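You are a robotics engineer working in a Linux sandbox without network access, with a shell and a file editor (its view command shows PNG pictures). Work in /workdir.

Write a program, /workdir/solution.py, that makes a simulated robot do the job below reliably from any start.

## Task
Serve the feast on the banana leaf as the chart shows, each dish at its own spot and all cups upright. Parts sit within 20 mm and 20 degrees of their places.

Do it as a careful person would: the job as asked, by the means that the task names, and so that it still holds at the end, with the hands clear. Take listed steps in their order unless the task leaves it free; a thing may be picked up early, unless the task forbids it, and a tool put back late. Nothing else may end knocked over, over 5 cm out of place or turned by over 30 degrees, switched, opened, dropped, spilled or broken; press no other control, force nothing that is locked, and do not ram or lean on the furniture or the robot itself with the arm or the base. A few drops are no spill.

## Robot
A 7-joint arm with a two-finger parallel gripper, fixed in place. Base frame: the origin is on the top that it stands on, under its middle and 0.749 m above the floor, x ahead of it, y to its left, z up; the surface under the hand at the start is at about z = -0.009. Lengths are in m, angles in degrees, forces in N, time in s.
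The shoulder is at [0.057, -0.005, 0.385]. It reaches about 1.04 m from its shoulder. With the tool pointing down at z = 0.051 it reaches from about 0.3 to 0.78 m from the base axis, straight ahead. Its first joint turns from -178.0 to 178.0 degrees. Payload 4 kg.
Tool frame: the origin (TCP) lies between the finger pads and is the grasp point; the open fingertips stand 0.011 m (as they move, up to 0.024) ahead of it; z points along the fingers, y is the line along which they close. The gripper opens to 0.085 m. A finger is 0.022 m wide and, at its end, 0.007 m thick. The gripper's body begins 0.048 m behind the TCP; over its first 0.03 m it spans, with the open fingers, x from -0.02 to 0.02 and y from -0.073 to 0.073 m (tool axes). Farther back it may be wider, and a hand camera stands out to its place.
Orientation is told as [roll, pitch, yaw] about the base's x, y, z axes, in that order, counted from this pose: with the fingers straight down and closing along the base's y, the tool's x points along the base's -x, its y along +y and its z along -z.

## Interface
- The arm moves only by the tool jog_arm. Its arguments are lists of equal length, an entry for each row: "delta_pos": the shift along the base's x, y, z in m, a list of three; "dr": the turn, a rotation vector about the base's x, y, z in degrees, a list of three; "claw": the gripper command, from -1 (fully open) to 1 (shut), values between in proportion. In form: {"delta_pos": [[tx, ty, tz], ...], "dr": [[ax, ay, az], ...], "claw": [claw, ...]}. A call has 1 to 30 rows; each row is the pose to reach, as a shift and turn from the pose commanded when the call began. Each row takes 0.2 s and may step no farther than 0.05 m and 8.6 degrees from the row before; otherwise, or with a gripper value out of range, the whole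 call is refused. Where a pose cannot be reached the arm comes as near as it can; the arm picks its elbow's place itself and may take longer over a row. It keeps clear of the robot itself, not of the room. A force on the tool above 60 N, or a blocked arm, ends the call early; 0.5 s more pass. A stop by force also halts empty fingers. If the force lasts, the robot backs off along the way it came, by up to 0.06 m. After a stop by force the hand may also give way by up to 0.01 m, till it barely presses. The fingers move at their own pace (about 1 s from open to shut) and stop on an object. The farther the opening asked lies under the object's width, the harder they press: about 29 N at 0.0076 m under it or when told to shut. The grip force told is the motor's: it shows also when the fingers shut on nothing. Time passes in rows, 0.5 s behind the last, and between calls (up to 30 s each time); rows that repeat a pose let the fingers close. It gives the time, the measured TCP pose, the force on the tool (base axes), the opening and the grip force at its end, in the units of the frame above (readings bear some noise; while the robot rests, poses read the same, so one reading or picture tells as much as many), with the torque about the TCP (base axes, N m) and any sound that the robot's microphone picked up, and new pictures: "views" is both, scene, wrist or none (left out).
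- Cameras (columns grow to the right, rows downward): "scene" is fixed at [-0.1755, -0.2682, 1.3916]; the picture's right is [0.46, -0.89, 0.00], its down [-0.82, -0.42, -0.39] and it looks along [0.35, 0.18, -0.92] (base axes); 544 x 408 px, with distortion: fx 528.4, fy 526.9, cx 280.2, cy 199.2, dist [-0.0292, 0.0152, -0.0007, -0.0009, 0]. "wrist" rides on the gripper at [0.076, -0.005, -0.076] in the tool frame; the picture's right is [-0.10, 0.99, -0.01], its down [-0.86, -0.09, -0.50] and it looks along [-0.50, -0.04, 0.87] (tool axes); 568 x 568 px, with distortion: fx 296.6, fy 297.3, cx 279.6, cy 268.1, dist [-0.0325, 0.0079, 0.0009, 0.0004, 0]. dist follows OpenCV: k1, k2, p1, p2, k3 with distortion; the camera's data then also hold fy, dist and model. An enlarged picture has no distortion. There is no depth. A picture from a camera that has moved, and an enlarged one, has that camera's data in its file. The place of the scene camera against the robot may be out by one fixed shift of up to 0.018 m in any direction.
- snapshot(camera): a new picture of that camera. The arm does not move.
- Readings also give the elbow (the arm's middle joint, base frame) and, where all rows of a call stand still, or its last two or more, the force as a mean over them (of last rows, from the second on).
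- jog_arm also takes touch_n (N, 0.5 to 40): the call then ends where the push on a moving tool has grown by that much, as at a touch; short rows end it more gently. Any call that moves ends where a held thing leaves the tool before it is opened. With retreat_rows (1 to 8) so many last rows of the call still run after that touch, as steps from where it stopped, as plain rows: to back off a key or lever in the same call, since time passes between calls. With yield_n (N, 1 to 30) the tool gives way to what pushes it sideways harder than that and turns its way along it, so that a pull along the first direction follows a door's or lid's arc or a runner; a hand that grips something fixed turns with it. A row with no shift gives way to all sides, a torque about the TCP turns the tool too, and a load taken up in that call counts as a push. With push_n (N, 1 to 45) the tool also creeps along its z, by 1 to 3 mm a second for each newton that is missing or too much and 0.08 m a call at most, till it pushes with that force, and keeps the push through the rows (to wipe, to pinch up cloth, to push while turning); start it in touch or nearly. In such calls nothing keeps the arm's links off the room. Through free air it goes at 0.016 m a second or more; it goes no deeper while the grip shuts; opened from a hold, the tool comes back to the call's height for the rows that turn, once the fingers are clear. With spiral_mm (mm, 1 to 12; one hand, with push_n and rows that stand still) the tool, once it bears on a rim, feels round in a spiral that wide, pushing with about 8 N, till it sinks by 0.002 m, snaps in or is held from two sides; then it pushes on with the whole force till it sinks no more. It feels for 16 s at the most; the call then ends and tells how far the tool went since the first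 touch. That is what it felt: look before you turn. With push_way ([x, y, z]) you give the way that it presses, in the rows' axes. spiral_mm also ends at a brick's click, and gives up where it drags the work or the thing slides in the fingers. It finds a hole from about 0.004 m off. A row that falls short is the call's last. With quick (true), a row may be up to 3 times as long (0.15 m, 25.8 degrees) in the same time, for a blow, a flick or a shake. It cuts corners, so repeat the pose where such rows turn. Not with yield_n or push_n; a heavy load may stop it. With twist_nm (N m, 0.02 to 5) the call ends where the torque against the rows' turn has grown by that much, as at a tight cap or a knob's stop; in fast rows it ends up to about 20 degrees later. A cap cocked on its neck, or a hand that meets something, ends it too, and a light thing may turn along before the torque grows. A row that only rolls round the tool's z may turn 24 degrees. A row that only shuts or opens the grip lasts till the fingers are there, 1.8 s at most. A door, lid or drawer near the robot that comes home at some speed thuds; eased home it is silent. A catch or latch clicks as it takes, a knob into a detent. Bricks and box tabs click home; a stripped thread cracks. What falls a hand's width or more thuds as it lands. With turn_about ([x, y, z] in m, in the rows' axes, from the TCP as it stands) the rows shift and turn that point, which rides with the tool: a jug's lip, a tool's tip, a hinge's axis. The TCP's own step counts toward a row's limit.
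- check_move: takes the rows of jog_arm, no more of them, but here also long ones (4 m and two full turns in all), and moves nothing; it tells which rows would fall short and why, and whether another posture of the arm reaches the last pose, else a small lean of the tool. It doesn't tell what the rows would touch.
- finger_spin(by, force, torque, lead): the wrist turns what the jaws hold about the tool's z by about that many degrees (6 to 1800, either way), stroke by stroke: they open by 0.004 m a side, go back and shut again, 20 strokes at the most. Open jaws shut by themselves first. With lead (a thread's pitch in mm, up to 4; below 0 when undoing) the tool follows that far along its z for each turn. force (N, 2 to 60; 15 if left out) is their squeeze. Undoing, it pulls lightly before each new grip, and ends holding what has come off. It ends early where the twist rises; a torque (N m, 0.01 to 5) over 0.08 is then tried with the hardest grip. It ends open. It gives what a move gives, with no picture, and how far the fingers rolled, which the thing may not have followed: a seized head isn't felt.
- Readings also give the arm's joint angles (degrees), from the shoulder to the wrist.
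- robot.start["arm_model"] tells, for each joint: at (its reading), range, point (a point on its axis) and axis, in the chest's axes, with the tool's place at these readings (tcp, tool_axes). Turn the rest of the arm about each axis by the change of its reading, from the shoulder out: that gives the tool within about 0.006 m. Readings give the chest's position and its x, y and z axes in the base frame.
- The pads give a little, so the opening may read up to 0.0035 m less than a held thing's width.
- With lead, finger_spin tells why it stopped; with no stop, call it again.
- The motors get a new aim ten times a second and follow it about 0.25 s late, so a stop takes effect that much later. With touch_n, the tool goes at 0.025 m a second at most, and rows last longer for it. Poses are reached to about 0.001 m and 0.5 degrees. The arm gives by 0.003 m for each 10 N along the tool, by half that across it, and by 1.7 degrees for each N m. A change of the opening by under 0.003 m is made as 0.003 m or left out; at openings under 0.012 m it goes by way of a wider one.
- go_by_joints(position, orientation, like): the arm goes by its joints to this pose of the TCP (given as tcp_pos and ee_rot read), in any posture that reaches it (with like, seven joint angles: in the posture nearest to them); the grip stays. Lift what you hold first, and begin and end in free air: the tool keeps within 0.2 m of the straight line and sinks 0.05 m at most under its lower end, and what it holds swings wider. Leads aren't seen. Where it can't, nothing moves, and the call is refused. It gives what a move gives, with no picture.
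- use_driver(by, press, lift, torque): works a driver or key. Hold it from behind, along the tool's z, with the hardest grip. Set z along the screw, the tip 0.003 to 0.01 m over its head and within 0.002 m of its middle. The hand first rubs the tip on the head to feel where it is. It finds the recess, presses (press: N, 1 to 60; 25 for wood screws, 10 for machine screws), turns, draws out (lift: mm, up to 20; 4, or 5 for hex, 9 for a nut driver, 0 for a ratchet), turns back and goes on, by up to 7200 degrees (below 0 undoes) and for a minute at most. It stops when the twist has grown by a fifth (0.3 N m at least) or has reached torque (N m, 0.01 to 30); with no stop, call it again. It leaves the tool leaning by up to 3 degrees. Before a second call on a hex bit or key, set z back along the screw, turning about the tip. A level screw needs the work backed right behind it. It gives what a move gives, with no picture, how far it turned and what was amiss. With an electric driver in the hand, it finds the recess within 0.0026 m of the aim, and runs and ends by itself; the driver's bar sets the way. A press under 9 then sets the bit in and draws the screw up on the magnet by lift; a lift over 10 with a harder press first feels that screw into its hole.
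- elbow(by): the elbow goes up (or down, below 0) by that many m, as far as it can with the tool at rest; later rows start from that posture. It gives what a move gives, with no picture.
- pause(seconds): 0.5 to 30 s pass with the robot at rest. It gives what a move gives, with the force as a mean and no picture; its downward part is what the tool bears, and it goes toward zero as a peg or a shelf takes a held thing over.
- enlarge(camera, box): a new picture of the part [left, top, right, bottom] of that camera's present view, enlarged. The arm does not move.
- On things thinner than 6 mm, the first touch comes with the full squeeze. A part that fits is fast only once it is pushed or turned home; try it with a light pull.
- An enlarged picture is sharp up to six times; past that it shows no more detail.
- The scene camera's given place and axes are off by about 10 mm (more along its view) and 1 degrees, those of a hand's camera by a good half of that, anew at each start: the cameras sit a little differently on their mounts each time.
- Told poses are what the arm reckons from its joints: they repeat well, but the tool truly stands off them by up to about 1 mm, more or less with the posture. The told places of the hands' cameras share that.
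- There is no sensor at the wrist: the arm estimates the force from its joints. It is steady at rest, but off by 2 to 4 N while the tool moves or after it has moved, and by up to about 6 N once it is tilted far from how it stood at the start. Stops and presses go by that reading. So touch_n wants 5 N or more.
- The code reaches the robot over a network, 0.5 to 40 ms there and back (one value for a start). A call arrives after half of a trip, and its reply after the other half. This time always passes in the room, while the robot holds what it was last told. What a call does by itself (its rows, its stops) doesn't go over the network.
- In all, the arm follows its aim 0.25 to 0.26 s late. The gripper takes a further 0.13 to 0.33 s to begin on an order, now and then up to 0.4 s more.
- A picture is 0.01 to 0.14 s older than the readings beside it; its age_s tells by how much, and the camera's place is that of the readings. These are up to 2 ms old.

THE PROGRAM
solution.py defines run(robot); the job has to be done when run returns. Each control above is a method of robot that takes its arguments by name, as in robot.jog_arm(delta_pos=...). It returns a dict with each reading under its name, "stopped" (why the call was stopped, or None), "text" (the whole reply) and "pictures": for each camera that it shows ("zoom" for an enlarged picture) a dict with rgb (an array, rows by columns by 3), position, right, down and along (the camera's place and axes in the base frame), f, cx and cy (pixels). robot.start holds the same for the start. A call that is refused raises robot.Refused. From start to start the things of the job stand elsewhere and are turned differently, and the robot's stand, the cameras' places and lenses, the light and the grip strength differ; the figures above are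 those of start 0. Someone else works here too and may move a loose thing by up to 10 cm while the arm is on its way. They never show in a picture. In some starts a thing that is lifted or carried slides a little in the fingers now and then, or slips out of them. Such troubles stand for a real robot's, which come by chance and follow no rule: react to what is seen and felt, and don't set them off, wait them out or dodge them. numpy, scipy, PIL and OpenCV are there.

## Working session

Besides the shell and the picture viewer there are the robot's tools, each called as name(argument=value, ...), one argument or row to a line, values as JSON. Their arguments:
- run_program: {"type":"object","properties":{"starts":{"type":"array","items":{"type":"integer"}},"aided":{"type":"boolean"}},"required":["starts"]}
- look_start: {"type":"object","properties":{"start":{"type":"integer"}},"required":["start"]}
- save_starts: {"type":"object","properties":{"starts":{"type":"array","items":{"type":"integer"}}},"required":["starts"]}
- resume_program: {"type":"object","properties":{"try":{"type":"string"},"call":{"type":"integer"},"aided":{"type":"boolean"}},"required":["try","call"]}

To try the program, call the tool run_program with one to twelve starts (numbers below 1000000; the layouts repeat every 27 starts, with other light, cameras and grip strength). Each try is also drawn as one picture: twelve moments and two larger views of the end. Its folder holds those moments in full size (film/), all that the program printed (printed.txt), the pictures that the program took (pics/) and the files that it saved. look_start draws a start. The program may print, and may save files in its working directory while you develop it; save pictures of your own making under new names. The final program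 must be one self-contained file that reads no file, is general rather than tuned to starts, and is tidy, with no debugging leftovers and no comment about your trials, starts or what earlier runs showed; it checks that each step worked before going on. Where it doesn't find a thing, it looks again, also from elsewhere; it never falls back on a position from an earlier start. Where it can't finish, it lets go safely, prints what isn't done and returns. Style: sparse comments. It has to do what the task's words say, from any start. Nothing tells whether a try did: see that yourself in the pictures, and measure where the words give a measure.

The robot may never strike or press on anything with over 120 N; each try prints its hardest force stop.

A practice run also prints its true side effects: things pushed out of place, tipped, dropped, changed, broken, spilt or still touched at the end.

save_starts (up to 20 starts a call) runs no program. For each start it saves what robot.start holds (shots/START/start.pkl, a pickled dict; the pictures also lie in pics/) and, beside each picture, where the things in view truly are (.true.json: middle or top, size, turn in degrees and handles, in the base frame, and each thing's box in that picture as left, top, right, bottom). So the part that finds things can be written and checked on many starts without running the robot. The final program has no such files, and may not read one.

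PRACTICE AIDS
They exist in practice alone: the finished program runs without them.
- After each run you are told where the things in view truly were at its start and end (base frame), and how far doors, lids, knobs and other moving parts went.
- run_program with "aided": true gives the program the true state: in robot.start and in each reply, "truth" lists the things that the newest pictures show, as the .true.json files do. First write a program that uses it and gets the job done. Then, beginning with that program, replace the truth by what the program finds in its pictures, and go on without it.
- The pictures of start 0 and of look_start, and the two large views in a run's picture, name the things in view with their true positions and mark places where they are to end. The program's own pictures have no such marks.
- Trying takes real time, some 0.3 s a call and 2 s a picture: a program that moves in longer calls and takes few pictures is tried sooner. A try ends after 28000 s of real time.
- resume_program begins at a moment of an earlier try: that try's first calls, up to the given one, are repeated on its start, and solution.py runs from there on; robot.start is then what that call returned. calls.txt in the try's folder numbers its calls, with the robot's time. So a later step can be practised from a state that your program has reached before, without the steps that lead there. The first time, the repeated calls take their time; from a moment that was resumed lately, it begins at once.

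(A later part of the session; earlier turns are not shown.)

View /workdir/tmp/e3.png

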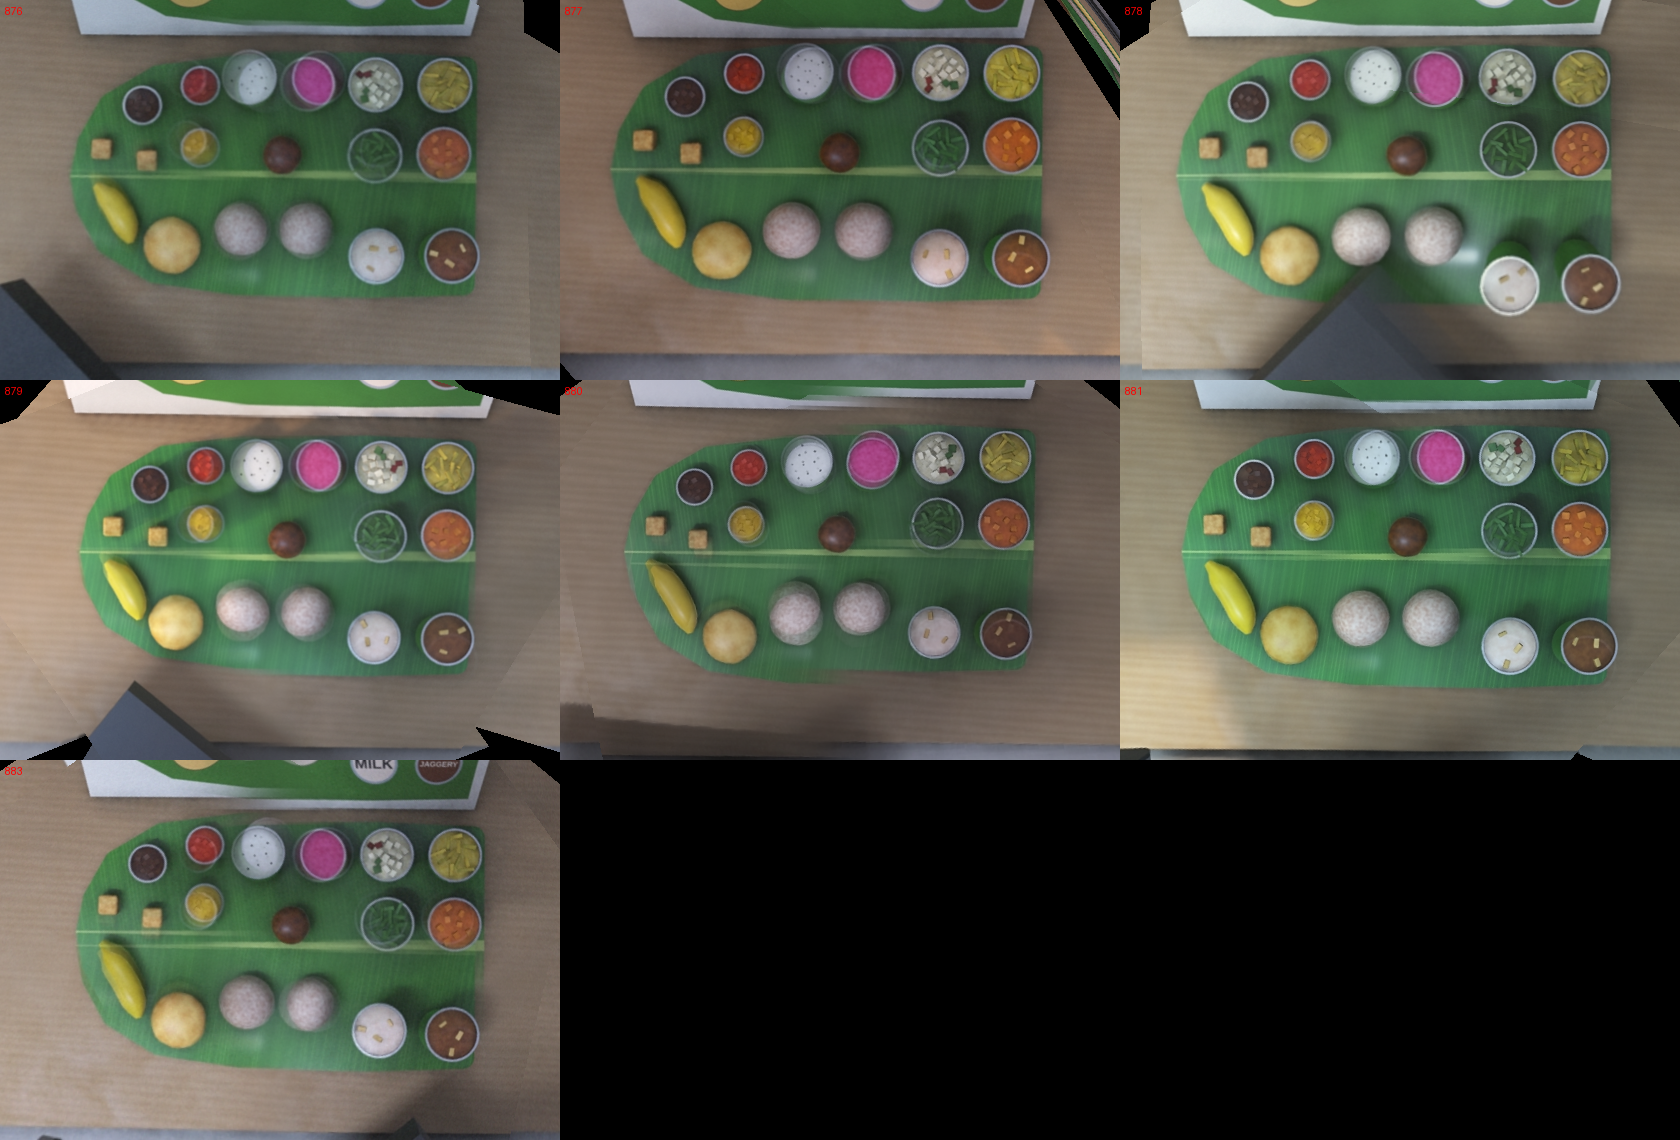

